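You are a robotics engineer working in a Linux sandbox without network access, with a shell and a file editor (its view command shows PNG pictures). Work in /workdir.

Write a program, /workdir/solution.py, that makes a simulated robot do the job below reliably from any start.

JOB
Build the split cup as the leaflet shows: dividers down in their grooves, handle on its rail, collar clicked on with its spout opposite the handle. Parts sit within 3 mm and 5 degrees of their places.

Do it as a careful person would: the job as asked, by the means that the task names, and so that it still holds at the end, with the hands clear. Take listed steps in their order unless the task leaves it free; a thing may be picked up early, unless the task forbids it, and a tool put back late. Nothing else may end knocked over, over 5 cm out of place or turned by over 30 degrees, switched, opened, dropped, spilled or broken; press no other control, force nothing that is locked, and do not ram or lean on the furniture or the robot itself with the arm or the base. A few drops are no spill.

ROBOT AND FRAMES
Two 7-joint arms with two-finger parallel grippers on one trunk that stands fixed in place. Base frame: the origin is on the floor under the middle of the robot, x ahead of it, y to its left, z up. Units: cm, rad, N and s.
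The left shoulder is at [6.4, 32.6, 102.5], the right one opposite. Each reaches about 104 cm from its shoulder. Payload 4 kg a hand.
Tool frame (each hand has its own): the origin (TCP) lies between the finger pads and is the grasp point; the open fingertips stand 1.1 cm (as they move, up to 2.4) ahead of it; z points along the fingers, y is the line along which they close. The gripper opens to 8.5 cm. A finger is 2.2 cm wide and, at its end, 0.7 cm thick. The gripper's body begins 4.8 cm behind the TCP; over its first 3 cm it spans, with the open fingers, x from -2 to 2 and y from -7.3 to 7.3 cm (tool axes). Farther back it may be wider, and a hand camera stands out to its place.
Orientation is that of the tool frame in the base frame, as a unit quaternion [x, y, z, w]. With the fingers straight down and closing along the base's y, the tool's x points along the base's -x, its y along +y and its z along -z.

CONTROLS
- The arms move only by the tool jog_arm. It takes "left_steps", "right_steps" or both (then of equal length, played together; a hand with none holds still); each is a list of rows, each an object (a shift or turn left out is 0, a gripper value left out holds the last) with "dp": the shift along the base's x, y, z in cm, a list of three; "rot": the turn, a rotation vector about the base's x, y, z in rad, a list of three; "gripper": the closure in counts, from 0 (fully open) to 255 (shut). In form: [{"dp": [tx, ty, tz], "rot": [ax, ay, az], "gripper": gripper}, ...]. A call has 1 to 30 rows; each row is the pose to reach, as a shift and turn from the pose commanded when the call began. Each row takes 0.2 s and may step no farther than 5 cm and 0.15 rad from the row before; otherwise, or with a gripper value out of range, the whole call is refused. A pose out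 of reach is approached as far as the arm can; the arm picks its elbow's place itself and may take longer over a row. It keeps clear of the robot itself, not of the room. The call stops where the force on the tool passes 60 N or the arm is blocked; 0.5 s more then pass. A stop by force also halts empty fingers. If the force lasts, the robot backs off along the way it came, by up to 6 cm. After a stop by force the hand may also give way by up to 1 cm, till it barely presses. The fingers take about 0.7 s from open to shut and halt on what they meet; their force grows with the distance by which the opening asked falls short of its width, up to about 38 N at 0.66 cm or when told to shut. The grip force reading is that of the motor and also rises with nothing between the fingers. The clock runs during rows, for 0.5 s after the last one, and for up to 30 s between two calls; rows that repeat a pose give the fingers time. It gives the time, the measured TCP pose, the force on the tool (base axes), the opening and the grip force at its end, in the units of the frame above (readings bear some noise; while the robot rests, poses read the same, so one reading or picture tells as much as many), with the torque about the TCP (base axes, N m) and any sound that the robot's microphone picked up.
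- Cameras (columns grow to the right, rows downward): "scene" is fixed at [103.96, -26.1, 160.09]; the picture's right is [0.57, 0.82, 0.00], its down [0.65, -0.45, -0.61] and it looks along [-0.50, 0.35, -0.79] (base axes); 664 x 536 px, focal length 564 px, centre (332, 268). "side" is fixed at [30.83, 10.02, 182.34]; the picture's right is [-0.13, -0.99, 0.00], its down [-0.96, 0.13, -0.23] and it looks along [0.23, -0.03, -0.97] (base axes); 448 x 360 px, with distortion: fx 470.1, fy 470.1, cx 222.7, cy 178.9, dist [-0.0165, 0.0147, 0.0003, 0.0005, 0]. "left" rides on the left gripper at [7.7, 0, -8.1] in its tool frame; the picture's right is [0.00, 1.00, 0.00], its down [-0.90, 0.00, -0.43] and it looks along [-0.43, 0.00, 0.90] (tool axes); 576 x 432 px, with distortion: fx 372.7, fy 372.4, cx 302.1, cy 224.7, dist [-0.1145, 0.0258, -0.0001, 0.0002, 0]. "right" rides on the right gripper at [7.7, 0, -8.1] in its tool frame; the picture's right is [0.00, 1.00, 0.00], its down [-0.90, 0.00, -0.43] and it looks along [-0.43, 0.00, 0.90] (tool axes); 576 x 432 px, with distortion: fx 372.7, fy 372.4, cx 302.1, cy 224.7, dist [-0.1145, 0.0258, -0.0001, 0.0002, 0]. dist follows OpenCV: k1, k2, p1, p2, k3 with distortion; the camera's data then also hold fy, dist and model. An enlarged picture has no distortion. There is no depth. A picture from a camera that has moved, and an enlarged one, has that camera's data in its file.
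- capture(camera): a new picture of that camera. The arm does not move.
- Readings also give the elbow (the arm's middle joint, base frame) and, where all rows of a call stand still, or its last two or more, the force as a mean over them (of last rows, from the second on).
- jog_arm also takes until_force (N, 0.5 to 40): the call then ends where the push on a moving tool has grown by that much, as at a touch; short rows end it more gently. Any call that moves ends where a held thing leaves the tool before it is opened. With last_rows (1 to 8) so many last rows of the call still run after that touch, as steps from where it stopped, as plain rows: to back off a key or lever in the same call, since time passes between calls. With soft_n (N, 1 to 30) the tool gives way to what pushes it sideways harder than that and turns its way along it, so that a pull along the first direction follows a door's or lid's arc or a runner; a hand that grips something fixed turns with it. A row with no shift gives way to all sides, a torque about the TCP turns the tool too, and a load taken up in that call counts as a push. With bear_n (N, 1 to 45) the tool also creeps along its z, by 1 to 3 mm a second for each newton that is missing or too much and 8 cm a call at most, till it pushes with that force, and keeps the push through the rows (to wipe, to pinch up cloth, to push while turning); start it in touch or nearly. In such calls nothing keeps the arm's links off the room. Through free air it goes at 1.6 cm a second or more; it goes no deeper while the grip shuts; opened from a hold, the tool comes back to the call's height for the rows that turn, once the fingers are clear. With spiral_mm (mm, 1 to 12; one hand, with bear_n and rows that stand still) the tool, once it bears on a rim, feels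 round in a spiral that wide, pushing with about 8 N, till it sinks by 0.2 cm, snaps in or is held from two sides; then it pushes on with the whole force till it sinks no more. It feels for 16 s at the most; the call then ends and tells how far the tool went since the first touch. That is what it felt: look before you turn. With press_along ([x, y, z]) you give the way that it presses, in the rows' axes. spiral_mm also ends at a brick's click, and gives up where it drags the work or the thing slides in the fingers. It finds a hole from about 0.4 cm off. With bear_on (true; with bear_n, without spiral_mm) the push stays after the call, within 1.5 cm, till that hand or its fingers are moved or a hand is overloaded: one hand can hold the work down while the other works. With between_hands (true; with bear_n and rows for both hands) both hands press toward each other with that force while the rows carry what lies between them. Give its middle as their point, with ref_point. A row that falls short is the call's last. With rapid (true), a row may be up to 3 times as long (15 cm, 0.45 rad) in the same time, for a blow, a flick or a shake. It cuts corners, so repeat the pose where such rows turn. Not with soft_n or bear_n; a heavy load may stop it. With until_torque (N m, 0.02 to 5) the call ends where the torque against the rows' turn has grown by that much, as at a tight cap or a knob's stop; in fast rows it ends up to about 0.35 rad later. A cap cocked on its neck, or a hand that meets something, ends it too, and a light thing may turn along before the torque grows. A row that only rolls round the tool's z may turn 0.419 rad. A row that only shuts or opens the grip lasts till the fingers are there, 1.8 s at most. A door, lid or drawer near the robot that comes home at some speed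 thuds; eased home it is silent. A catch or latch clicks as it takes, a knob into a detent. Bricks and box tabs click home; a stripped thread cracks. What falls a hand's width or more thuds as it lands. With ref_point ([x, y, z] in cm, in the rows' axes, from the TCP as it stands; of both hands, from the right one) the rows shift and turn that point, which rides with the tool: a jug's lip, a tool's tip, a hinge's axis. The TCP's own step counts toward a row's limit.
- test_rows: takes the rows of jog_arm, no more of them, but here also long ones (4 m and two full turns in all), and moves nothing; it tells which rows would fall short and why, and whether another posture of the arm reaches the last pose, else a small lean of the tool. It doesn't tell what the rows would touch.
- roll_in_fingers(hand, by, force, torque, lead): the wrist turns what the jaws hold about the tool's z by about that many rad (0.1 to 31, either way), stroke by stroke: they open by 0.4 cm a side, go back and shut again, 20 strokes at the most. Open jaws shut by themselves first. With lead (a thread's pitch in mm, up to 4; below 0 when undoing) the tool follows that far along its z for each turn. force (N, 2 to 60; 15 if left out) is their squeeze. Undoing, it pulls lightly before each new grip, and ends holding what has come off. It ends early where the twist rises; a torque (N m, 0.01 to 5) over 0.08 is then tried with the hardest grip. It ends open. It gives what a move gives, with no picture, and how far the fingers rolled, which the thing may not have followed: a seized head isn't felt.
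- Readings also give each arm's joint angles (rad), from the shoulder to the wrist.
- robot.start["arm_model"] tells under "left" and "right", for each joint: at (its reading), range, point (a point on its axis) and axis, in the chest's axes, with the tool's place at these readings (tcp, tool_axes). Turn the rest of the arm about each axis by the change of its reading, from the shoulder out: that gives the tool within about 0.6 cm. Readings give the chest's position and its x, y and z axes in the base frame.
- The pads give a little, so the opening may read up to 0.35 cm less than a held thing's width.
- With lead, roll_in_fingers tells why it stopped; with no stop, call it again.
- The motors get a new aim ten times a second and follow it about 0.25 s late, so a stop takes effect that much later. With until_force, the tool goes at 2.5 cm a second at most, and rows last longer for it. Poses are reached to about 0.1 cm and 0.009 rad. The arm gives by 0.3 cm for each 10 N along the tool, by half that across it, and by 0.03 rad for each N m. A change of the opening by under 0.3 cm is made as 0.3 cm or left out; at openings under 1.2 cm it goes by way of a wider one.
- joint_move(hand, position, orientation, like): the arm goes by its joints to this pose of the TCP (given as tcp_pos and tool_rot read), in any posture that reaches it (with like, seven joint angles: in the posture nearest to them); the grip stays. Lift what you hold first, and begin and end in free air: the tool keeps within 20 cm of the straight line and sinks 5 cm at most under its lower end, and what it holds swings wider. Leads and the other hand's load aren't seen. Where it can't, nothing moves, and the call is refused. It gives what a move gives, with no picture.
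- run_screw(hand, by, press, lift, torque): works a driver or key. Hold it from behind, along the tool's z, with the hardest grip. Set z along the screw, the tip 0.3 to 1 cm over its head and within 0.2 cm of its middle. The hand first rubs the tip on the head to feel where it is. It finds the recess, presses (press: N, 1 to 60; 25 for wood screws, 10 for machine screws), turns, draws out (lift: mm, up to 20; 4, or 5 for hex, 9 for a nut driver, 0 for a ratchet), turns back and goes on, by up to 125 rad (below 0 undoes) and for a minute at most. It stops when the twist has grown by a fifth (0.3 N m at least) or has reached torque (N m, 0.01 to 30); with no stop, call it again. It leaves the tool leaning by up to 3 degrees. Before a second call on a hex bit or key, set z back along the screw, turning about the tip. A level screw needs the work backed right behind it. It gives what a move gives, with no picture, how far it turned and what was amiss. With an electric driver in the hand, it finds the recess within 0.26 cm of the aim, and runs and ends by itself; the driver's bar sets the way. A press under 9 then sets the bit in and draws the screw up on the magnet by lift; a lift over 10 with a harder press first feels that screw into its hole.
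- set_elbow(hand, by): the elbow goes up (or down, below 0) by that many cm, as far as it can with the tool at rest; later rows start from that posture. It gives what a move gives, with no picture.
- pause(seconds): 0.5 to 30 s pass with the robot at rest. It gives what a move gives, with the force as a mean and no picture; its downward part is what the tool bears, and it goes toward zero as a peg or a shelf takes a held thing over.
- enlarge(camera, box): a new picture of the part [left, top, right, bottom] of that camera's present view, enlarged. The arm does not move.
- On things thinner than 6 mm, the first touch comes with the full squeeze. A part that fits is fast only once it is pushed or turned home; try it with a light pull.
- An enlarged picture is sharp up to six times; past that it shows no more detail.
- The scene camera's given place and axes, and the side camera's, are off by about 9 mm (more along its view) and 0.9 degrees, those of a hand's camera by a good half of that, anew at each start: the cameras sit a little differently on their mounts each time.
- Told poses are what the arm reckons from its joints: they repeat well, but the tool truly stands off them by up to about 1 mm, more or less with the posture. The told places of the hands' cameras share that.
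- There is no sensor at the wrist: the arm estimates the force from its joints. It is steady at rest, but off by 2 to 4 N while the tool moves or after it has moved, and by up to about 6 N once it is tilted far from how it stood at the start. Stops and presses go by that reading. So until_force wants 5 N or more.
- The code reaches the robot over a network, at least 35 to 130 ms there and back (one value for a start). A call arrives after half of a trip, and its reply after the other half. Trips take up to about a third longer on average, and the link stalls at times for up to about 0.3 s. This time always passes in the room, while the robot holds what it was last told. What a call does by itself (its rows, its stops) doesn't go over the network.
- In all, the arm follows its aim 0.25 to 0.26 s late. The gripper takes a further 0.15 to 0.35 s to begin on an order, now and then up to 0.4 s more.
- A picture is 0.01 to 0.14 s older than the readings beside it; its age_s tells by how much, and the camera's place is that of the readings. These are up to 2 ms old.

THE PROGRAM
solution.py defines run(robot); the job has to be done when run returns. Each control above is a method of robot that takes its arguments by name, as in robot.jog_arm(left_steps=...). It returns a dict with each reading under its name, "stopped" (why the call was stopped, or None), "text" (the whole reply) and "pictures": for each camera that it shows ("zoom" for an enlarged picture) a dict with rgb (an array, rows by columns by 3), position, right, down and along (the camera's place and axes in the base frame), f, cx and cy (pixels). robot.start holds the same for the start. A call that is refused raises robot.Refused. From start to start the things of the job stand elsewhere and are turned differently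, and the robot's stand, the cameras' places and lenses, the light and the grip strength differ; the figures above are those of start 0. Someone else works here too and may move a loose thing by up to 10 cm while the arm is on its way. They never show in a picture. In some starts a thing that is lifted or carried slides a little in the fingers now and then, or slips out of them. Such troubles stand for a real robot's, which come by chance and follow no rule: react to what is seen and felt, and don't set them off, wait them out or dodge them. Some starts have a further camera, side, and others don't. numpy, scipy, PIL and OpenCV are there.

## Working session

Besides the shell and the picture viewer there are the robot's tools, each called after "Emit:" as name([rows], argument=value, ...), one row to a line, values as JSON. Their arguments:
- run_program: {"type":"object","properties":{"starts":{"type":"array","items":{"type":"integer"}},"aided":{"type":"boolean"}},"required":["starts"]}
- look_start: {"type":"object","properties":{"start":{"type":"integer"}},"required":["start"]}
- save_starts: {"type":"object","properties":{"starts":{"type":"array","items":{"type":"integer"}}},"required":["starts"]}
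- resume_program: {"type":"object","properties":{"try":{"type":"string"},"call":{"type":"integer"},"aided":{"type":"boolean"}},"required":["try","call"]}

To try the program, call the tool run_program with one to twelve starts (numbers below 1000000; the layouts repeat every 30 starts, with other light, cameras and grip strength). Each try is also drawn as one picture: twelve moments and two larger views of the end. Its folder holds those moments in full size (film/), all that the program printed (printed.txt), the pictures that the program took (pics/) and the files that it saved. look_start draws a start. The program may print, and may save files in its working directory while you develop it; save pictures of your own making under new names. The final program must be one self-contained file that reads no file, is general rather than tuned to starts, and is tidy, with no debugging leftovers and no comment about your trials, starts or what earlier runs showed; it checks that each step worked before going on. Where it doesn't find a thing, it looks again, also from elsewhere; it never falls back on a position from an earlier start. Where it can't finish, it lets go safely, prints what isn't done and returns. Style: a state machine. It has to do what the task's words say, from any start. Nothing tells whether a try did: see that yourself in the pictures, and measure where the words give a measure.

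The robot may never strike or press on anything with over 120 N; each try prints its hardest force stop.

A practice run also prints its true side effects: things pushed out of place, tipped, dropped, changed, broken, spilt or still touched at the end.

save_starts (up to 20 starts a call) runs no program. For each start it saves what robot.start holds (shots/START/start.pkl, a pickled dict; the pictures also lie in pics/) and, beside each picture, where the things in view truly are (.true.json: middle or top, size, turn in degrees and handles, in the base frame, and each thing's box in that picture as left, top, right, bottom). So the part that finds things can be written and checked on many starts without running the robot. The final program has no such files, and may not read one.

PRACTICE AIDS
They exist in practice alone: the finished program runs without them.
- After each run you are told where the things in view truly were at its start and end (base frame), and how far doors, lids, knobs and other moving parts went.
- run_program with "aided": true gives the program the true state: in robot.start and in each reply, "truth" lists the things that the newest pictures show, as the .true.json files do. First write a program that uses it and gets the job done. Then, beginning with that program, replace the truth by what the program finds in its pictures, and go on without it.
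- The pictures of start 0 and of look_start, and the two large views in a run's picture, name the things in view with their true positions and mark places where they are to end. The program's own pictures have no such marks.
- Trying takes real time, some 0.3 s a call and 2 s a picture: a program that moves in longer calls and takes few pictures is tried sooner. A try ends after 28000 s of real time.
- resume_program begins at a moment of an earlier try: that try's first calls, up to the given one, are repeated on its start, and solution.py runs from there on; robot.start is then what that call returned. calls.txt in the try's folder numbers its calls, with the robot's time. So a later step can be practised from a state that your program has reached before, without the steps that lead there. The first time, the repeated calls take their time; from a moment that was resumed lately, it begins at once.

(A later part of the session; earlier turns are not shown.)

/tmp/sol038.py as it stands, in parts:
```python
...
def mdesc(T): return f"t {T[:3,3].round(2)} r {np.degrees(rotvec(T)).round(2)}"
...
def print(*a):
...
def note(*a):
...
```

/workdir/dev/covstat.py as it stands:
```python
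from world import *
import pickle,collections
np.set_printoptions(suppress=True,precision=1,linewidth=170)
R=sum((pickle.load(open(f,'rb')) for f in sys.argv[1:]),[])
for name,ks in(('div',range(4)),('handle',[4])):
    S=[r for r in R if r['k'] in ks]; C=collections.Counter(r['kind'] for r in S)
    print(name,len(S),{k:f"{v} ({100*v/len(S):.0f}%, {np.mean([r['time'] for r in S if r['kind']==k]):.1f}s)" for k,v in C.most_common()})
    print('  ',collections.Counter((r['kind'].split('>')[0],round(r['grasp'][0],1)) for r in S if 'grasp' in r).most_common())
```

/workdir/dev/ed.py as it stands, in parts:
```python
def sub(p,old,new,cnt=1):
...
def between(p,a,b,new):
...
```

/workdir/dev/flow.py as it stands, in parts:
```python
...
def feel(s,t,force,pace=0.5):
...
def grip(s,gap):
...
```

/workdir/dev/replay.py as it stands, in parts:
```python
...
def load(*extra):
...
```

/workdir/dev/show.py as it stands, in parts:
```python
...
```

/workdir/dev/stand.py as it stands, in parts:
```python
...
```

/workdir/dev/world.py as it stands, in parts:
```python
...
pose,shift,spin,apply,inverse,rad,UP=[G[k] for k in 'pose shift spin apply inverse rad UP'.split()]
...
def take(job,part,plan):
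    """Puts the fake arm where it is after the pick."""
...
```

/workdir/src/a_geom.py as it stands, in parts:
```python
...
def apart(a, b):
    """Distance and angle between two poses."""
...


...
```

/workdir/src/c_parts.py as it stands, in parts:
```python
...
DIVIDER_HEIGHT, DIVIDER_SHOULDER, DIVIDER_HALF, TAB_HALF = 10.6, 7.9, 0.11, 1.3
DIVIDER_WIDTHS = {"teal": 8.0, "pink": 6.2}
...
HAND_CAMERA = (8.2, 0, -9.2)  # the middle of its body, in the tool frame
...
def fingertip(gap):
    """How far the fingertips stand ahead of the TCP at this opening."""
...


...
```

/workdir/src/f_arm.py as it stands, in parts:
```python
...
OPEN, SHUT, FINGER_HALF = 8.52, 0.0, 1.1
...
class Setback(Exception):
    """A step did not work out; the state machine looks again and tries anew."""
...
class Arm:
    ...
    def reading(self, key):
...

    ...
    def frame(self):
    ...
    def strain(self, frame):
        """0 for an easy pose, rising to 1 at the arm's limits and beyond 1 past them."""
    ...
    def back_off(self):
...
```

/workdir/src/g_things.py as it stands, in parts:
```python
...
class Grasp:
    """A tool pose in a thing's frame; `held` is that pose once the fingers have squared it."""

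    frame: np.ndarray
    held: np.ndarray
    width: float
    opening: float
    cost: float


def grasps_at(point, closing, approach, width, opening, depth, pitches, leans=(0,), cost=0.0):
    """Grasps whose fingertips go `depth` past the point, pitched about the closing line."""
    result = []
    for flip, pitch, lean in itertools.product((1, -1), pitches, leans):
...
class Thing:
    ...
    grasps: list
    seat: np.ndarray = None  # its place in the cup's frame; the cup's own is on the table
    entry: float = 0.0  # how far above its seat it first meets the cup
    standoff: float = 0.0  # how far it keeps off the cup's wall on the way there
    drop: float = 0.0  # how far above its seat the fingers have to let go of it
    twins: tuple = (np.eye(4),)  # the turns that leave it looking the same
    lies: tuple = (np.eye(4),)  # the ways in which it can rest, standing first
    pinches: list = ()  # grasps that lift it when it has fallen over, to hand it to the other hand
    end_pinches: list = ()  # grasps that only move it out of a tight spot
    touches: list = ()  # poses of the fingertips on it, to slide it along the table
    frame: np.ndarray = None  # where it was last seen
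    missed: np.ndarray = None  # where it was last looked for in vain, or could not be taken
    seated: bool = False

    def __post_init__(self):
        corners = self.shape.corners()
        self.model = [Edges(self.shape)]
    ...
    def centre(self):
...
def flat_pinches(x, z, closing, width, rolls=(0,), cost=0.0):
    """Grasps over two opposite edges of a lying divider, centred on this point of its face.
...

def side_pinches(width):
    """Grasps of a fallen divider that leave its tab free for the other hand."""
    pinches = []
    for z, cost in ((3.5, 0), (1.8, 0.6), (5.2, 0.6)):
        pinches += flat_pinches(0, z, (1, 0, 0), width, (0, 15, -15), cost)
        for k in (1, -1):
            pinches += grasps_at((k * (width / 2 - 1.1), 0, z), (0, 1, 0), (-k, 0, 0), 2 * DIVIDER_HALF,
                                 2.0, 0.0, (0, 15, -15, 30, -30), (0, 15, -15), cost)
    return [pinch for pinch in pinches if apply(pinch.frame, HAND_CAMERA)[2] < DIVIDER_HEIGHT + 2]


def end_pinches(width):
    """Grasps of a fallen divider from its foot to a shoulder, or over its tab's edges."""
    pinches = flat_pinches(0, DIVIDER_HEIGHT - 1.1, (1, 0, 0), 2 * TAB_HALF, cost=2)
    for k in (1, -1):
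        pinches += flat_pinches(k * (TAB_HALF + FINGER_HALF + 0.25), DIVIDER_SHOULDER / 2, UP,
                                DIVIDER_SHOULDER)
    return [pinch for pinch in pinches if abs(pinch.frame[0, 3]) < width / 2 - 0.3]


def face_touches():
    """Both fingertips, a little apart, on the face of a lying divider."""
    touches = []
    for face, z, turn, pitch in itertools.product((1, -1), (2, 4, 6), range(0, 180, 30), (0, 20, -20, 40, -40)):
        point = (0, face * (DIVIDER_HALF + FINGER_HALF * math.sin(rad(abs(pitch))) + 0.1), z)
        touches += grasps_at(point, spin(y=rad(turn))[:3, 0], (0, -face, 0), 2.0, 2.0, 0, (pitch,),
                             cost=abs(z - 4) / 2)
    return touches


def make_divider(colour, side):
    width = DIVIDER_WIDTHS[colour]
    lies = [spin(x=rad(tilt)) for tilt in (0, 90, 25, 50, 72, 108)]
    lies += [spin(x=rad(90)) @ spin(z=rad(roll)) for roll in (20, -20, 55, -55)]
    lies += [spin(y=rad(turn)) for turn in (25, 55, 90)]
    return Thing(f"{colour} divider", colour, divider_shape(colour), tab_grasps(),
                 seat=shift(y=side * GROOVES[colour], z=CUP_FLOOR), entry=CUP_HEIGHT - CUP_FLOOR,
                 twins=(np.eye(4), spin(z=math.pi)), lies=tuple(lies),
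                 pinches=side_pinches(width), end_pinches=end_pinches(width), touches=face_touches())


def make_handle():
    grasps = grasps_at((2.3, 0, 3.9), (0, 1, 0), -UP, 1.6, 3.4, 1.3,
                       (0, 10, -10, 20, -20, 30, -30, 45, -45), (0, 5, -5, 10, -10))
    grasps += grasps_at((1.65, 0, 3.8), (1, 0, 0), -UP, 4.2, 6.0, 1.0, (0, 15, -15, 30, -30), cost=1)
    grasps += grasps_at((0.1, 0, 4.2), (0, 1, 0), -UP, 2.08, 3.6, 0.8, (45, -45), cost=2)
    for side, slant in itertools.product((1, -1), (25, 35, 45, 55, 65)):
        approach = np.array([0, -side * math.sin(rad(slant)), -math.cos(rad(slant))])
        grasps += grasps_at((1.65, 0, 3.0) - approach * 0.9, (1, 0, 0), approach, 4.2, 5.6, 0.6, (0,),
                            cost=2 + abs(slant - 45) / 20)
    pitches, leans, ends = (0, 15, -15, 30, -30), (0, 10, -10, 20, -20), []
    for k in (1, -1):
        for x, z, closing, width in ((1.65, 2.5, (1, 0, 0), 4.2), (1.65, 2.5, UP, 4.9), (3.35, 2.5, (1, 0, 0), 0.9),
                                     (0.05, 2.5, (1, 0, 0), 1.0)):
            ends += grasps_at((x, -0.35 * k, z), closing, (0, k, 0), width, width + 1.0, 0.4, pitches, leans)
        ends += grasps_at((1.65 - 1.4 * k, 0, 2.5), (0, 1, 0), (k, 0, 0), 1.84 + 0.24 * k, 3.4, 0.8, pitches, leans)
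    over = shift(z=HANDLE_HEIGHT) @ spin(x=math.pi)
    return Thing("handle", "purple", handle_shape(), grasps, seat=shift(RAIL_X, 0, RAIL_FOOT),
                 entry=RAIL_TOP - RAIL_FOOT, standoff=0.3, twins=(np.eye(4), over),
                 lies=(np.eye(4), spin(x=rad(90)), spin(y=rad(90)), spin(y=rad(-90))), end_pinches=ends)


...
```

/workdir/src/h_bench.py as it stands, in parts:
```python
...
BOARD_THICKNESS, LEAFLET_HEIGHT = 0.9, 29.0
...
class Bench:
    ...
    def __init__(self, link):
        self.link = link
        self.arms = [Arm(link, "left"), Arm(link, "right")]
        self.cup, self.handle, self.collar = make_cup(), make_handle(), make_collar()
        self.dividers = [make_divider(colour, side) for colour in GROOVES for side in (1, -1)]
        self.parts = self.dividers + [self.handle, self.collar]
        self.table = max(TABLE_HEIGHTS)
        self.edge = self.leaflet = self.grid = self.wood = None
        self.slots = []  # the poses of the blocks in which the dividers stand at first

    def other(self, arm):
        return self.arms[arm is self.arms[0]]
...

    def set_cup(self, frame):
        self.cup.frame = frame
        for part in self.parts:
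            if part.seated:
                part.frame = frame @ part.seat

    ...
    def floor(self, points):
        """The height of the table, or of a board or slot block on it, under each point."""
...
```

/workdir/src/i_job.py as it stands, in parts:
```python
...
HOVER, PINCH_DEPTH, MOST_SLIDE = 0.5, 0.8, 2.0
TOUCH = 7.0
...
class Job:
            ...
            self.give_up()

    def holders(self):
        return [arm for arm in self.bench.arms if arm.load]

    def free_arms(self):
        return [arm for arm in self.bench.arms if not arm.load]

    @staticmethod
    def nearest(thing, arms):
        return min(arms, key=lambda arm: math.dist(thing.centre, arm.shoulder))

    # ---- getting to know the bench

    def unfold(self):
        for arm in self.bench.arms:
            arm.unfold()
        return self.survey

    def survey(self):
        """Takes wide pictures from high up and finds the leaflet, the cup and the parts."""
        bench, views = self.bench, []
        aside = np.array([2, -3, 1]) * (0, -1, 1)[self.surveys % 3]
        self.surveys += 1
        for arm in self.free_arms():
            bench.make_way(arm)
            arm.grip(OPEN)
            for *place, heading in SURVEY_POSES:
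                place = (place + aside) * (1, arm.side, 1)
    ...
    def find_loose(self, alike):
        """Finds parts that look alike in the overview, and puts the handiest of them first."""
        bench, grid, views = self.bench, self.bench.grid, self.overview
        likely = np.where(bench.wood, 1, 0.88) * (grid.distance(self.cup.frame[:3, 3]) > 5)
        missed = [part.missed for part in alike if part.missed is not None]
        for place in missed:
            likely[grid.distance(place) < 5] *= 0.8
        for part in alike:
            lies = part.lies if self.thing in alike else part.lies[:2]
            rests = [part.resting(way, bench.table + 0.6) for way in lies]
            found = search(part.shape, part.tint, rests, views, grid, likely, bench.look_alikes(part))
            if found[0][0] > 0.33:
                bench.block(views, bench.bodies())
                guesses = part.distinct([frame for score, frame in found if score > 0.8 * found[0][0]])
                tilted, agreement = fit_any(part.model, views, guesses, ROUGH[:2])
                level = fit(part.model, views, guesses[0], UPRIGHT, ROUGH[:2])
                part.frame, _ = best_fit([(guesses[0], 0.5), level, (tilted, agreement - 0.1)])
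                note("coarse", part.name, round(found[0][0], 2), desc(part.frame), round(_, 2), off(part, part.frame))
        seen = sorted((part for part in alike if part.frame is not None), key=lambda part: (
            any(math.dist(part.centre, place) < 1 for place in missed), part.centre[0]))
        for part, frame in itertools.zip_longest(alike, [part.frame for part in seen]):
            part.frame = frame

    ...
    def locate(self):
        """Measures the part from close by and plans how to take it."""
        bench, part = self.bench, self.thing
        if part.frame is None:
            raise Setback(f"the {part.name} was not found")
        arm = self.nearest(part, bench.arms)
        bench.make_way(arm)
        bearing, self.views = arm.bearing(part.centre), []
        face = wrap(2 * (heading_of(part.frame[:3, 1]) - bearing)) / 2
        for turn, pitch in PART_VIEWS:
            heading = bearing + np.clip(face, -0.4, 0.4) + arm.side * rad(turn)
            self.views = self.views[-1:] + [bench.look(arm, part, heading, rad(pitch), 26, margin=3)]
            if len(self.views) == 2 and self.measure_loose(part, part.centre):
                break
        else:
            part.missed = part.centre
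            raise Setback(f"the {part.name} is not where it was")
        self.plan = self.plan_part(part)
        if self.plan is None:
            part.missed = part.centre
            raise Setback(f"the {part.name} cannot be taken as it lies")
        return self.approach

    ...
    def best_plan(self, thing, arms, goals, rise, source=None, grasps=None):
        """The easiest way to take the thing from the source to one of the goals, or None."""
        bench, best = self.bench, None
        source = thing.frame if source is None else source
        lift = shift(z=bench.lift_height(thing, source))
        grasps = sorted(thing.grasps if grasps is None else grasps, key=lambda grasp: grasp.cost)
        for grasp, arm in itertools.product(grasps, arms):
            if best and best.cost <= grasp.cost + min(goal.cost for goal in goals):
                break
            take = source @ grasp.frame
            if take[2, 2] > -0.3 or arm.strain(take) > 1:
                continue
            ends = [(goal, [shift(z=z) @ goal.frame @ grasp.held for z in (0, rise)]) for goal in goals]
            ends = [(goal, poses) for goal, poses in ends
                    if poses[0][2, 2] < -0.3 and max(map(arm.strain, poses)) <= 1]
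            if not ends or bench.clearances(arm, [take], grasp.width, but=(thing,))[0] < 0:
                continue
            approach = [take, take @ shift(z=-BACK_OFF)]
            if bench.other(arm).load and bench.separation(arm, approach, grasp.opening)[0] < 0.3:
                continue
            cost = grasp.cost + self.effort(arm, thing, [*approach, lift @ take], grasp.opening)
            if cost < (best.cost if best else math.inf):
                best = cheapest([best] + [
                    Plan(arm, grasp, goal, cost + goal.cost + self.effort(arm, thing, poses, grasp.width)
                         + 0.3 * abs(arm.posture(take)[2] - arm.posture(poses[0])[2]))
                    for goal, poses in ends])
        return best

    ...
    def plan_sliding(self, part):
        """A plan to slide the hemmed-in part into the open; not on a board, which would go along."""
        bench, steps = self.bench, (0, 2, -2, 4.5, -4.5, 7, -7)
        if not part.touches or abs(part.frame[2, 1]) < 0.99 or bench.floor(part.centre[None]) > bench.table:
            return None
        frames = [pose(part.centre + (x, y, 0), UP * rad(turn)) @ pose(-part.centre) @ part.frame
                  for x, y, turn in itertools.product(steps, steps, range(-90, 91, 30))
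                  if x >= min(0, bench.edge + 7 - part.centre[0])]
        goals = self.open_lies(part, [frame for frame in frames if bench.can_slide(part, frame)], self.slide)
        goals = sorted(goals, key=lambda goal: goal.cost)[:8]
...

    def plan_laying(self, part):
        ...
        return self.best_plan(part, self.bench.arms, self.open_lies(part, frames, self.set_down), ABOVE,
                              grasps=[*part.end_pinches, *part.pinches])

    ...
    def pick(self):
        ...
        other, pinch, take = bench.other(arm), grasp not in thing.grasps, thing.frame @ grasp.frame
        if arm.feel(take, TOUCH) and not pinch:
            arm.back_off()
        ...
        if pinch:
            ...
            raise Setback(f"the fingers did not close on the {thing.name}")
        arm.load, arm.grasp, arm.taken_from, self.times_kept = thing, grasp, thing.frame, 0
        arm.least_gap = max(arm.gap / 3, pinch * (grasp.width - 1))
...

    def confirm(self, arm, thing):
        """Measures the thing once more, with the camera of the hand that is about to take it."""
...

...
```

```bash
cd /workdir && cat dev/pic.py; python3 - <<'E'
import pickle
s,log=pickle.load(open('runs/048_start24/rec.pkl','rb'))
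print([i+1 for i,(n,k,r) in enumerate(log[:255]) if n=='enlarge' and i>215])
E
python3 dev/pic.py 048_start24:$(python3 -c "
import pickle
s,log=pickle.load(open('runs/048_start24/rec.pkl','rb'))
print(','.join(str(i+1) for i,(n,k,r) in enumerate(log[:241]) if n=='enlarge' and i>215))"); cat dev/resurvey.py
```

```text
"""python3 dev/pic.py RUN:CALL,CALL RUN:CALL ...: the last picture at or before each call."""
import sys; sys.path.insert(0,'/workdir/dev')
from replay import *
from show import show
ims=[];lab=[]
for a in sys.argv[1:]:
    run,cs=a.split(':'); R=Replay(run)
    for c in map(int,cs.split(',')):
        while R.log[c-1][0]!='enlarge': c-=1
        ims.append(R.picture(c)['rgb']); lab.append(f'{run} {c}')
show(ims,cols=3,scale=0.8,labels=lab)
[221, 224, 227, 234, 237, 240, 246, 249, 252]
"""python3 dev/resurvey.py PART(0/1) [RUN..]: runs map_bench on every recorded later survey that shows a fallen divider."""
import sys,re; sys.path.insert(0,'/workdir/dev')
from replay import *
G=load(); globals().update(G)
def cases(runs):
    for d in runs:
        d=d.split('/')[-1]
        try: t=open(f'/workdir/runs/{d}/notes.txt').read()
        except OSError: continue
        if 'slipped' not in t: continue
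        try: R=Replay(d)
        except IndexError: continue
        if 'truth' not in R.start or 'left' not in R.start['pictures']: continue
        mounts={m[1]:pose([float(x) for x in m[2].split()],np.radians([float(x) for x in m[3].split()])) for m in re.finditer(r'mount (\w+) t \[(.*?)\] r \[(.*?)\]',t)}
        if set(mounts)!={'left','right'}: continue
        seen=set()
        for m in re.finditer(r'\[(\d+)\] STATE survey (?:teal|pink)',t):
            n=int(m[1]); ns=[i+1 for i in range(n,min(n+45,len(R.log))) if R.log[i][0]=='enlarge' and R.log[i][1]['box']==[0,0,576,432]][:6]
            if len(ns)<6: continue
            T={(x['name'],tuple(x['centre'])):x for k in ns for x in R.log[k-1][2]['truth']}.values()
            D=[x for x in T if x['name'].endswith('divider')]
            key=tuple(sorted(tuple(np.round(x['centre'])) for x in D))
            if len(D)!=4 or all(x['tilt']<8 for x in D) or key in seen: continue
            seen.add(key); yield d,ns,R,mounts,list(T),D
def setup(ns,R,mounts,T,D):
    job=Job(R); b=job.bench; views=[]
    for a in b.arms: a.mount.error=mounts[a.name]
    for k in ns:
        job.link.readings=R.readings(k); a=b.arms[R.log[k-1][1]['camera']=='right']
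        views.append(View(R.picture(k),a.mount,[(hand_shape(x.gap),x.frame) for x in (a,b.other(a))]))
    cup=[x for x in T if x['name']=='white split cup'][0]; b.table=76
    for tint in('teal','pink'):
        ins=[x for x in D if tint in x['name'] and math.dist(x['centre'][:2],cup['centre'][:2])<4 and abs(x['centre'][2]-81.7)<.2 and x['tilt']<3]
        for p,_ in zip([p for p in b.dividers if p.tint==tint],ins): p.seated=True
        D=[x for x in D if x not in ins]
    b.set_cup(pose((*cup['centre'][:2],76),UP*rad(cup['yaw']))); b.cup.seat=b.cup.frame
    job.thing=next(p for p in b.parts if not p.seated); job.calibrated=list(b.arms)
    b.leaflet=find_leaflet([(x,y) for x,y in itertools.pairwise(views) if x.mount is y.mount])
    job.overview=views; return job,D
if __name__=='__main__':
    runs=[f'/workdir/runs/{r}' for r in sys.argv[2:]] or sorted(glob.glob('/workdir/runs/0[2-9]*'))[int(sys.argv[1])::2]
    for d,ns,R,mounts,T,D in cases(runs):
        job,D=setup(ns,R,mounts,T,D); G['_LINES'].clear(); t0=_time.process_time(); job.map_bench(); out=[]
        for x in D:
            ps=[p for p in job.bench.dividers if p.tint in x['name'] and not p.seated and p.frame is not None]
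            p=min(ps,key=lambda p:math.dist(p.centre,x['centre']),default=None)
            out.append(f"{x['name'].split()[1]}{x['tilt']:<3} "+(f"{math.dist(p.centre,x['centre']):4.1f}/{abs(math.degrees(angle_between(p.frame[:3,2],UP))-x['tilt']):<3.0f}" if p else '99.9/999'))
        print(d,ns[-1],' | '.join(out),'  ',[(m[1],m[2]) for l in G['_LINES'] for m in [re.search(r' (0\.\d+) \[.* (\S+) $',l)] if m and 'coarse' in l].__repr__().replace("'",'').replace('0.','.').replace(', ',' '),round(_time.process_time()-t0)); sys.stdout.flush()
```

View /tmp/m.png

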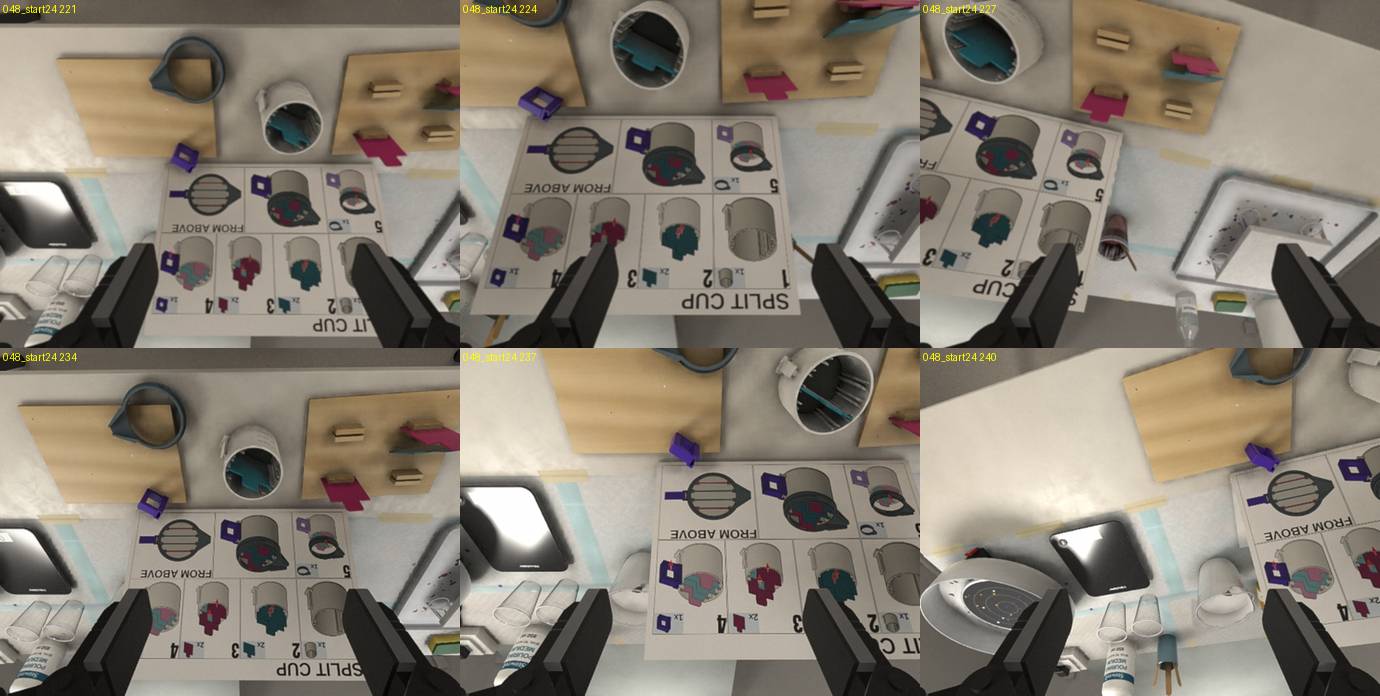

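```bash
cd /workdir && for s in 21 29; do echo "=== $s"; n=$(grep -n "STATE slide" runs/048_start$s/notes.txt | sed -n 1p | cut -d: -f1); sed -n "$n,\$p" runs/048_start$s/notes.txt | grep "\] plan\|\] pinch\|gripped\|>>\|before grasp\|loose .* \(0\.[789]\|1\.0\)\|slid" | head -26 | cut -c1-190; done; python3 dev/stand.py 048_start21 048_start29; python3 dev/pic.py 048_start21:204,220,226 048_start29:342,348,420
```

```text
=== 21
[209] STATE slide teal divider t 335.5
[212] slid t [-0.04 -0.2  -0.07] r [ 0.43 -0.16 -0.05] [-1.9 -0.2  5.6]
[220] loose teal divider 1.0 [74.05 16.54 76.85] yaw 33.7 tilt 93.7 <off [ 0.   -0.05  0.01] -0.3 true tilt 94>
[220] plan left 36.75 grasp t [2.21 1.69 3.95] r [89.   15.69 15.69] 7.9 goal [75.1  -7.25 76.98] yaw -45.0 tilt 90.0 set_down
[226] before grasp 0.92 t [-0.05 -0.02 -0.02] r [-0.    0.07  0.98] <off [-0.04 -0.05 -0.01] -0.3 true tilt 94>
[229] pinch t [ 0.18  0.05 -0.52] r [-0.53 -0.32 -0.05] 8.51 [ 1.  -0.2  0.7]
[230] gripped 6.53 0.1 [-1.1 -0.1  0.2] t [ 0.03  0.06 -0.6 ] r [ 0.24  0.11 -0.28]
>> setback in pick: the fingers did not close on the teal divider
[283] loose teal divider 0.99 [74.13 16.51 76.77] yaw 33.5 tilt 93.6 <off [ 0.07 -0.09 -0.07] -0.5 true tilt 94>
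>> setback in locate: the teal divider cannot be taken as it lies
[331] loose teal divider 0.99 [74.17 16.51 76.77] yaw 33.5 tilt 93.6 <off [ 0.11 -0.09 -0.06] -0.5 true tilt 94>
>> setback in locate: the teal divider cannot be taken as it lies
[381] loose teal divider 0.99 [74.14 16.51 76.77] yaw 33.6 tilt 93.6 <off [ 0.08 -0.08 -0.07] -0.4 true tilt 94>
>> setback in locate: the teal divider cannot be taken as it lies
[430] loose teal divider 1.0 [74.14 16.5  76.77] yaw 33.6 tilt 93.7 <off [ 0.08 -0.09 -0.07] -0.4 true tilt 94>
>> setback in locate: the teal divider cannot be taken as it lies
[469] loose teal divider 0.29 [76.99 13.04 79.58] yaw -52.5 tilt 53.5 <off [4.11 4.2  1.03] 57.5 true tilt 0>
[478] loose teal divider 0.99 [74.12 16.5  76.78] yaw 33.6 tilt 93.7 <off [ 0.06 -0.1  -0.06] -0.4 true tilt 94>
>> setback in locate: the teal divider cannot be taken as it lies
[520] loose teal divider 0.96 [74.04 16.5  76.95] yaw 33.7 tilt 94.2 <off [-0.01 -0.09  0.06] -0.3 true tilt 94>
[530] loose teal divider 1.0 [74.12 16.49 76.75] yaw 33.6 tilt 93.7 <off [ 0.06 -0.11 -0.09] -0.4 true tilt 94>
>> setback in locate: the teal divider cannot be taken as it lies
[570] loose teal divider 0.25 [69.57  7.05 84.68] yaw 129.3 tilt 114.0 <off [3.65 4.08 0.82] 59.3 true tilt 0>
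[580] loose teal divider 0.99 [74.14 16.51 76.78] yaw 33.6 tilt 93.6 <off [ 0.08 -0.09 -0.06] -0.4 true tilt 94>
>> setback in locate: the teal divider cannot be taken as it lies
[629] loose teal divider 0.98 [74.14 16.52 76.78] yaw 33.6 tilt 93.6 <off [ 0.08 -0.07 -0.06] -0.4 true tilt 94>
=== 29
[330] STATE slide pink divider t 501.4
[333] slid t [-0.07 -0.03 -0.06] r [ 0.26 -0.02  0.03] [-2.4  3.3  5.8]
[342] loose pink divider 0.87 [73.94 18.66 76.9 ] yaw -6.7 tilt 90.0 <off [ 0.02 -0.   -0.1 ] 0.3 true tilt 90>
[342] plan left 5.53 grasp t [0.   1.99 3.2 ] r [ 61.86 -61.86  73.72] 6.2 goal [76.33 15.12 78.96] yaw 0.0 tilt 45.0 hand_over
[346] before grasp 1.0 t [-0.05  0.02  0.03] r [-0.06 -0.03 -0.04] <off [-0.04 -0.03 -0.07] 0.2 true tilt 90>
[349] pinch t [ 0.01  0.02 -2.13] r [0.12 0.03 0.12] 7.13 [0.9 1.1 1.1]
[350] gripped 4.88 1.8 [1.3 0.8 3.8] t [ 0.09 -0.2  -2.6 ] r [0.68 0.08 0.17]
>> setback in pick: the fingers did not close on the pink divider
[396] loose pink divider 0.92 [73.14 18.77 76.9 ] yaw -7.9 tilt 89.8 <off [ 0.01  0.02 -0.09] 0.1 true tilt 90>
[396] plan left 5.83 grasp t [-0.    1.99  3.2 ] r [ 61.86  61.86 -73.72] 6.2 goal [71.51 15.45 79.96] yaw 25.0 tilt 45.0 hand_over
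[401] before grasp 1.0 t [-0.04  0.    0.07] r [ 0.06 -0.01  0.07] <off [-0.04 -0.04 -0.09] 0.1 true tilt 90>
[404] pinch t [-0.02  0.11 -2.24] r [ 0.06 -0.14 -0.24] 6.68 [0.2 0.4 2. ]
[405] gripped 4.88 2.7 [1.9 0.6 6.1] t [-0.02  0.32 -2.57] r [-0.9  -0.08 -0.07]
>> setback in pick: the fingers did not close on the pink divider
[458] loose pink divider 0.92 [72.23 18.96 76.87] yaw -9.1 tilt 89.9 <off [-0.01  0.02 -0.12] -0.1 true tilt 90>
[458] plan left 5.42 grasp t [-0.    1.99  3.8 ] r [ 76.58  76.58 -64.26] 6.2 goal [70.43 16.92 79.86] yaw 25.0 tilt 45.0 hand_over
[463] before grasp 1.0 t [-0.05  0.01  0.08] r [-0.04 -0.01 -0.03] <off [-0.06 -0.05 -0.11] -0.1 true tilt 90>
[466] pinch t [ 0.12 -0.04 -2.09] r [-0.09 -0.1  -0.1 ] 7.07 [1.9 0.  0.2]
[467] gripped 4.91 1.0 [1.2 0.6 3.9] t [ 0.16  0.1  -2.57] r [-0.26 -0.25 -0.12]
>> setback in pick: the fingers did not close on the pink divider
[507] loose pink divider 0.13 [68.38 -1.16 87.76] yaw 38.7 tilt 91.5 <off [ 0.94 -4.23  5.92] -27.3 true tilt 0>
[517] loose pink divider 0.89 [73.41 19.1  76.86] yaw -6.1 tilt 90.2 <off [ 0.04  0.03 -0.15] -0.1 true tilt 90>
[517] plan left 6.83 grasp t [-0.    1.99  1.5 ] r [ 61.86  61.86 -73.72] 6.2 goal [72.84 15.95 79.96] yaw 0.0 tilt 45.0 hand_over
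[522] before grasp 1.0 t [-0.09  0.04  0.14] r [-0.24 -0.12 -0.08] <off [-0.07 -0.1  -0.09] -0.2 true tilt 90>
[525] pinch t [-0.11  0.05 -2.13] r [-0.16  0.09 -0.12] 7.13 [0.1 0.5 0.8]
[526] gripped 4.91 0.9 [1.2 1.1 5.4] t [-0.16  0.08 -2.62] r [0.02 0.08 0.03]
048_start21 divider stand 211 -> 212 ([72.2, 29.5, 77.6], -90.0) [73.5, 29.8, 77.6] -92.0
048_start29 divider stand 332 -> 333 ([70.5, 26.3, 77.6], -90.0) [73.9, 22.0, 77.6] -97.0
048_start29 divider stand 349 -> 350 ([73.9, 22.0, 77.6], -97.0) [73.2, 22.1, 77.6] -98.0
048_start29 divider stand 404 -> 405 ([73.2, 22.1, 77.6], -98.0) [72.3, 22.3, 77.6] -99.0
048_start29 divider stand 466 -> 467 ([72.3, 22.3, 77.6], -99.0) [73.4, 22.4, 77.6] -96.0
048_start29 divider stand 525 -> 526 ([73.4, 22.4, 77.6], -96.0) [74.1, 22.3, 77.6] -96.0
048_start29 divider stand 586 -> 587 ([74.1, 22.3, 77.6], -96.0) [74.6, 22.2, 77.6] -95.0
048_start29 divider stand 644 -> 645 ([74.6, 22.2, 77.6], -95.0) [73.7, 22.2, 77.6] -96.0
048_start29 divider stand 702 -> 703 ([73.7, 22.2, 77.6], -96.0) [74.7, 22.1, 77.6] -94.0
048_start29 divider stand 758 -> 759 ([74.7, 22.1, 77.6], -94.0) [75.5, 21.8, 77.6] -92.0
048_start29 divider stand 820 -> 821 ([75.5, 21.8, 77.6], -92.0) [76.4, 21.7, 77.6] -91.0
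048_start29 divider stand 943 -> 944 ([76.4, 21.7, 77.6], -91.0) [76.3, 22.7, 80.3] -91.0
048_start29 divider stand 944 -> 945 ([76.3, 22.7, 80.3], -91.0) [76.1, 21.9, 77.6] -91.0
048_start29 divider stand 1059 -> 1060 ([76.1, 21.9, 77.6], -91.0) [75.4, 21.7, 77.6] -91.0
048_start29 divider stand 1119 -> 1120 ([75.4, 21.7, 77.6], -91.0) [76.4, 21.6, 77.6] -90.0
048_start29 divider stand 1234 -> 1235 ([76.4, 21.6, 77.6], -90.0) [76.1, 21.6, 78.0] -91.0
048_start29 divider stand 1235 -> 1236 ([76.1, 21.6, 78.0], -91.0) [76.1, 21.9, 77.6] -91.0
048_start29 divider stand 1350 -> 1351 ([76.1, 21.9, 77.6], -91.0) [75.4, 21.7, 77.6] -92.0
048_start29 divider stand 1406 -> 1407 ([75.4, 21.7, 77.6], -92.0) [74.4, 21.7, 77.6] -93.0
048_start29 divider stand 1463 -> 1464 ([74.4, 21.7, 77.6], -93.0) [75.3, 21.5, 77.6] -92.0
048_start29 divider stand 1520 -> 1521 ([75.3, 21.5, 77.6], -92.0) [76.3, 21.5, 77.6] -91.0
048_start29 divider stand 1805 -> 1806 ([76.3, 21.5, 77.6], -91.0) [76.4, 21.0, 77.6] -91.0
```

View /tmp/m.png

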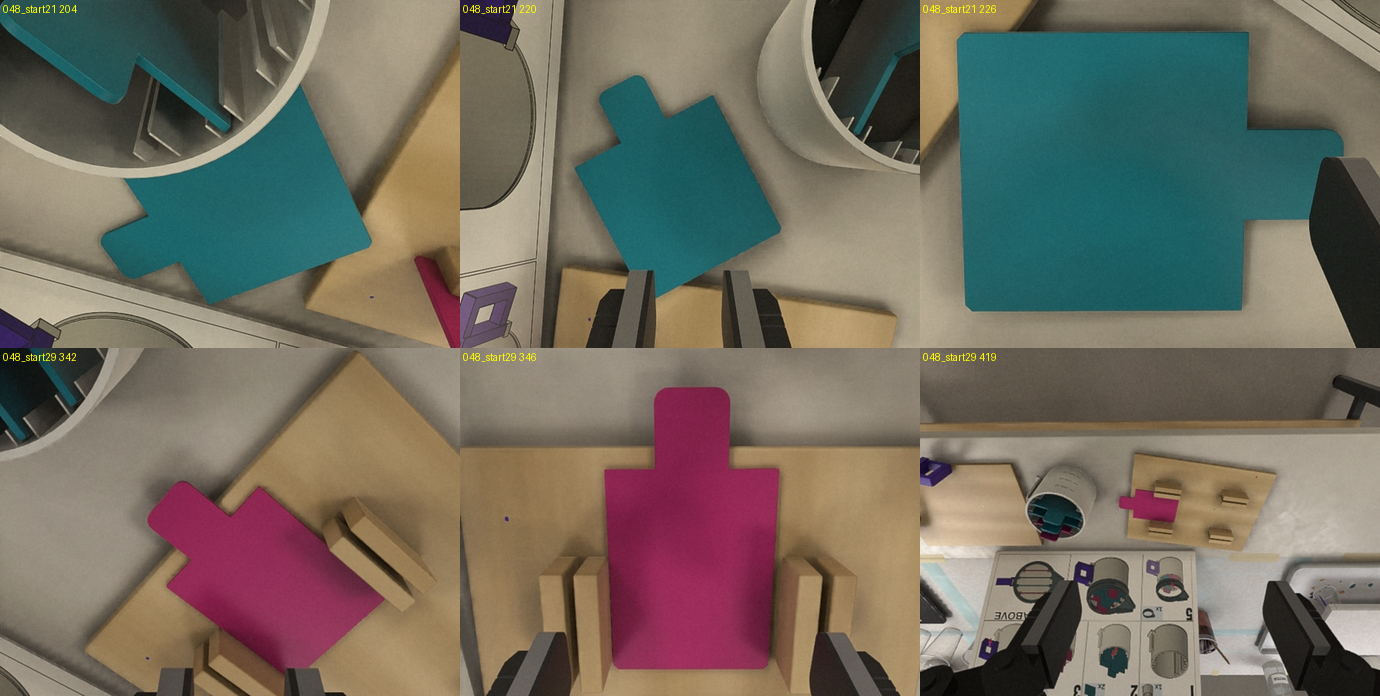

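```bash
cd /workdir/dev && python3 - <<'E'
from ed import *
# pinches
between('g_things.py',"def side_pinches(width):","def face_touches",'''def side_pinches(width):
    """Grasps of a fallen divider over both its sides, or over its faces at one side."""
    pinches = []
    for z, cost in ((3.5, 0), (1.8, 0.6), (5.2, 0.6), (6.9, 1.5)):
        pinches += flat_pinches(0, z, (1, 0, 0), width, (0, 15, -15), cost)
        for k in (1, -1):
            pinches += grasps_at((k * (width / 2 - 1.1), 0, z), (0, 1, 0), (-k, 0, 0), 2 * DIVIDER_HALF,
                                 2.0, 0.0, (0, 15, -15, 30, -30), (0, 15, -15), cost)
    return pinches


def leaves_tab_free(pinch):
    return pinch.tips[2, 3] < 6 and apply(pinch.frame, HAND_CAMERA)[2] < DIVIDER_HEIGHT + 2


def end_pinches(width):
    """Grasps of a fallen divider from foot to shoulder, over its tab's edges or over its faces at the foot."""
    pinches = flat_pinches(0, DIVIDER_HEIGHT - 1.1, (1, 0, 0), 2 * TAB_HALF, cost=2)
    for k in (1, -1):
        pinches += flat_pinches(k * (TAB_HALF + FINGER_HALF + 0.25), DIVIDER_SHOULDER / 2, UP,
                                DIVIDER_SHOULDER, cost=1)
    pinches += grasps_at(UP * 1.1, (0, 1, 0), UP, 2 * DIVIDER_HALF, 2.0, 0.0, (0, 20, -20), (0, 15, -15))
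    return [pinch for pinch in pinches if abs(pinch.frame[0, 3]) < width / 2 - 0.3]


''')
sub('g_things.py','''    opening: float
    cost: float
''','''    opening: float
    cost: float

    @property
    def tips(self):
        return self.frame @ shift(z=fingertip(self.width))
''')
sub('g_things.py','''                 pinches=side_pinches(width), end_pinches=end_pinches(width), touches=face_touches())''',
'''                 pinches=list(filter(leaves_tab_free, sides)), plucks=sides + end_pinches(width),
                 touches=face_touches())''')
sub('g_things.py','''    width = DIVIDER_WIDTHS[colour]
    lies =''','''    width = DIVIDER_WIDTHS[colour]
    sides = side_pinches(width)
    lies =''')
sub('g_things.py',"    end_pinches: list = ()  # grasps","    plucks: list = ()  # grasps")
sub('g_things.py',"end_pinches=ends)","plucks=ends)")
sub('i_job.py',"grasps=[*part.end_pinches, *part.pinches])","grasps=part.plucks)")
# sliding
sub('i_job.py','''        if not part.touches or abs(part.frame[2, 1]) < 0.99 or bench.floor(part.centre[None]) > bench.table:
            return None
''','''        on_table = apply(part.frame, part.outline)[:, 2].min() < bench.table + BOARD_THICKNESS / 2
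        if not (part.touches and on_table and abs(part.frame[2, 1]) > 0.99):
            return None
''')
# balked
sub('h_bench.py',"        self.slots = []  # the poses of the blocks in which the dividers stand at first\n",
"        self.slots = []  # the poses of the blocks in which the dividers stand at first\n        self.balked = []  # the poses of the fingertips at which a pinch has failed\n")
sub('h_bench.py',"    def set_cup(self",'''    def is_balked(self, tips):
        return any(apart(tips, other)[0] < 1.2 and abs(tips[:3, 1] @ other[:3, 1]) > 0.8 for other in self.balked)

    def set_cup(self''')
sub('i_job.py',"            if take[2, 2] > -0.3 or arm.strain(take) > 1:","            if take[2, 2] > -0.3 or arm.strain(take) > 1 or bench.is_balked(source @ grasp.tips):")
sub('i_job.py','''            part.missed = part.centre
            raise Setback(f"the {part.name} cannot be taken as it lies")''','''            part.missed, bench.balked = part.centre, []
            raise Setback(f"the {part.name} cannot be taken as it lies")''')
between('i_job.py',"        if arm.feel(take, TOUCH) and not pinch:","        arm.load, arm.grasp, arm.taken_from",'''        if not self.close_on(arm, grasp, take, pinch):
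            bench.balked += [thing.frame @ grasp.tips] * pinch
            arm.grip(grasp.opening)
            arm.back_off()
            raise Setback(f"the fingers did not close on the {thing.name}")
''')
sub('i_job.py',"    def confirm(self, arm, thing):",'''    @staticmethod
    def close_on(arm, grasp, take, pinch):
        """Feels its way to the grasp and grips. Returns whether the fingers hold something that wide."""
        if arm.feel(take, TOUCH) and (not pinch or apart(take, arm.frame)[0] > 1):
            return False
        if pinch:
            arm.feel(take @ shift(z=PINCH_DEPTH), TOUCH - 1, pace=0.15)
            note("pinch", mdesc(inverse(take) @ arm.frame), arm.gap, arm.reading("wrist_force"))
        arm.grip(grasp.width - 1.3 if pinch else SHUT)
        note("gripped", arm.gap, arm.reading("gripper_force"), arm.reading("wrist_force"), mdesc(inverse(take) @ arm.frame))
        return max(0.5 * grasp.width, grasp.width - 1) < arm.gap < grasp.width + 0.6

    def confirm(self, arm, thing):''')
sub('i_job.py',"            if found[0][0] > 0.33:","            if found[0][0] > (0.1 if self.thing in alike else 0.33):")
E
python3 resurvey.py 0 048_start24 | cut -c1-250; (timeout 450 python3 cover.py /tmp/ph/c0.pkl 9 /tmp/ph/b0.pkl & timeout 450 python3 cover.py /tmp/ph/c1.pkl 9 /tmp/ph/b1.pkl; wait); python3 covstat.py /tmp/ph/c?.pkl
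```

```text
div 397 {'hand_over': '187 (47%, 0.7s)', 'align': '143 (36%, 0.0s)', 'slide>hand_over': '27 (7%, 5.1s)', 'NONE': '20 (5%, 2.7s)', 'set_down>hand_over': '18 (5%, 2.6s)', 'slide>align': '2 (1%, 3.4s)'}
   [(('hand_over', 6.2), 85), (('align', 0.2), 75), (('align', 2.6), 68), (('hand_over', 8.0), 60), (('slide', 2.0), 29), (('hand_over', 0.2), 21), (('hand_over', 7.7), 15), (('set_down', 7.9), 13), (('hand_over', 6.0), 6), (('set_down', 8.0), 3), (('set_down', 2.6), 2)]
handle 89 {'set_down>align': '51 (57%, 0.8s)', 'align': '19 (21%, 0.0s)', 'set_down>set_down>align': '17 (19%, 5.4s)', 'set_down>set_down>set_down': '1 (1%, 9.0s)', 'NONE': '1 (1%, 4.2s)'}
   [(('set_down', 4.2), 43), (('align', 1.6), 19), (('set_down', 4.9), 16), (('set_down', 1.6), 5), (('set_down', 2.1), 3), (('set_down', 0.9), 2)]/workdir/src/e_find.py:50: RuntimeWarning: invalid value encountered in cast
  self.size = np.ceil((np.array(high[:2]) - self.low) / cell).astype(int) + 1
Traceback (most recent call last):
  File "/workdir/dev/resurvey.py", line 43, in <module>
    job,D=setup(ns,R,mounts,T,D); G['_LINES'].clear(); t0=_time.process_time(); job.map_bench(); out=[]
                                                                                ~~~~~~~~~~~~~^^
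  File "/workdir/src/i_job.py", line 147, in map_bench
    grid = bench.grid = Grid((bench.edge, -60), (foot, 60), 0.5)
                        ~~~~^^^^^^^^^^^^^^^^^^^^^^^^^^^^^^^^^^^^
  File "/workdir/src/e_find.py", line 51, in __init__
    self.x, self.y = self.low[:, None, None] + cell * np.indices(self.size)
                                                      ~~~~~~~~~~^^^^^^^^^^^
ValueError: negative dimensions are not allowed
```

```bash
cd /workdir/dev && sed -i 's/; b.cup.seat=b.cup.frame//' resurvey.py && python3 resurvey.py 0 048_start24 | cut -c1-250; diff ../bak/src_o/i_job.py ../src/i_job.py | grep -A3 -B1 "touches"; python3 covdraw.py 'cannot|NONE' div /tmp/ph/c?.pkl
```

```text
048_start24 144 pink0    0.2/0   | teal90   5.5/90  | teal0    0.2/0   | pink0    0.1/0      [(.69 .83) (.35 .5) (.7 .84) (.69 .81) (.69 .83) (.7 .68)] 10
048_start24 240 pink2    0.1/1   | teal21  30.0/4   | pink0    0.2/0      [(.19 .5) (.71 .82) (.66 .73) (.7 .82) (.73 .66)] 10
442c442,443
<         if not part.touches or abs(part.frame[2, 1]) < 0.99 or bench.floor(part.centre[None]) > bench.table:
---
>         on_table = apply(part.frame, part.outline)[:, 2].min() < bench.table + BOARD_THICKNESS / 2
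>         if not (part.touches and on_table and abs(part.frame[2, 1]) > 0.99):
456c457
<                               grasps=[*part.end_pinches, *part.pinches])
---
```

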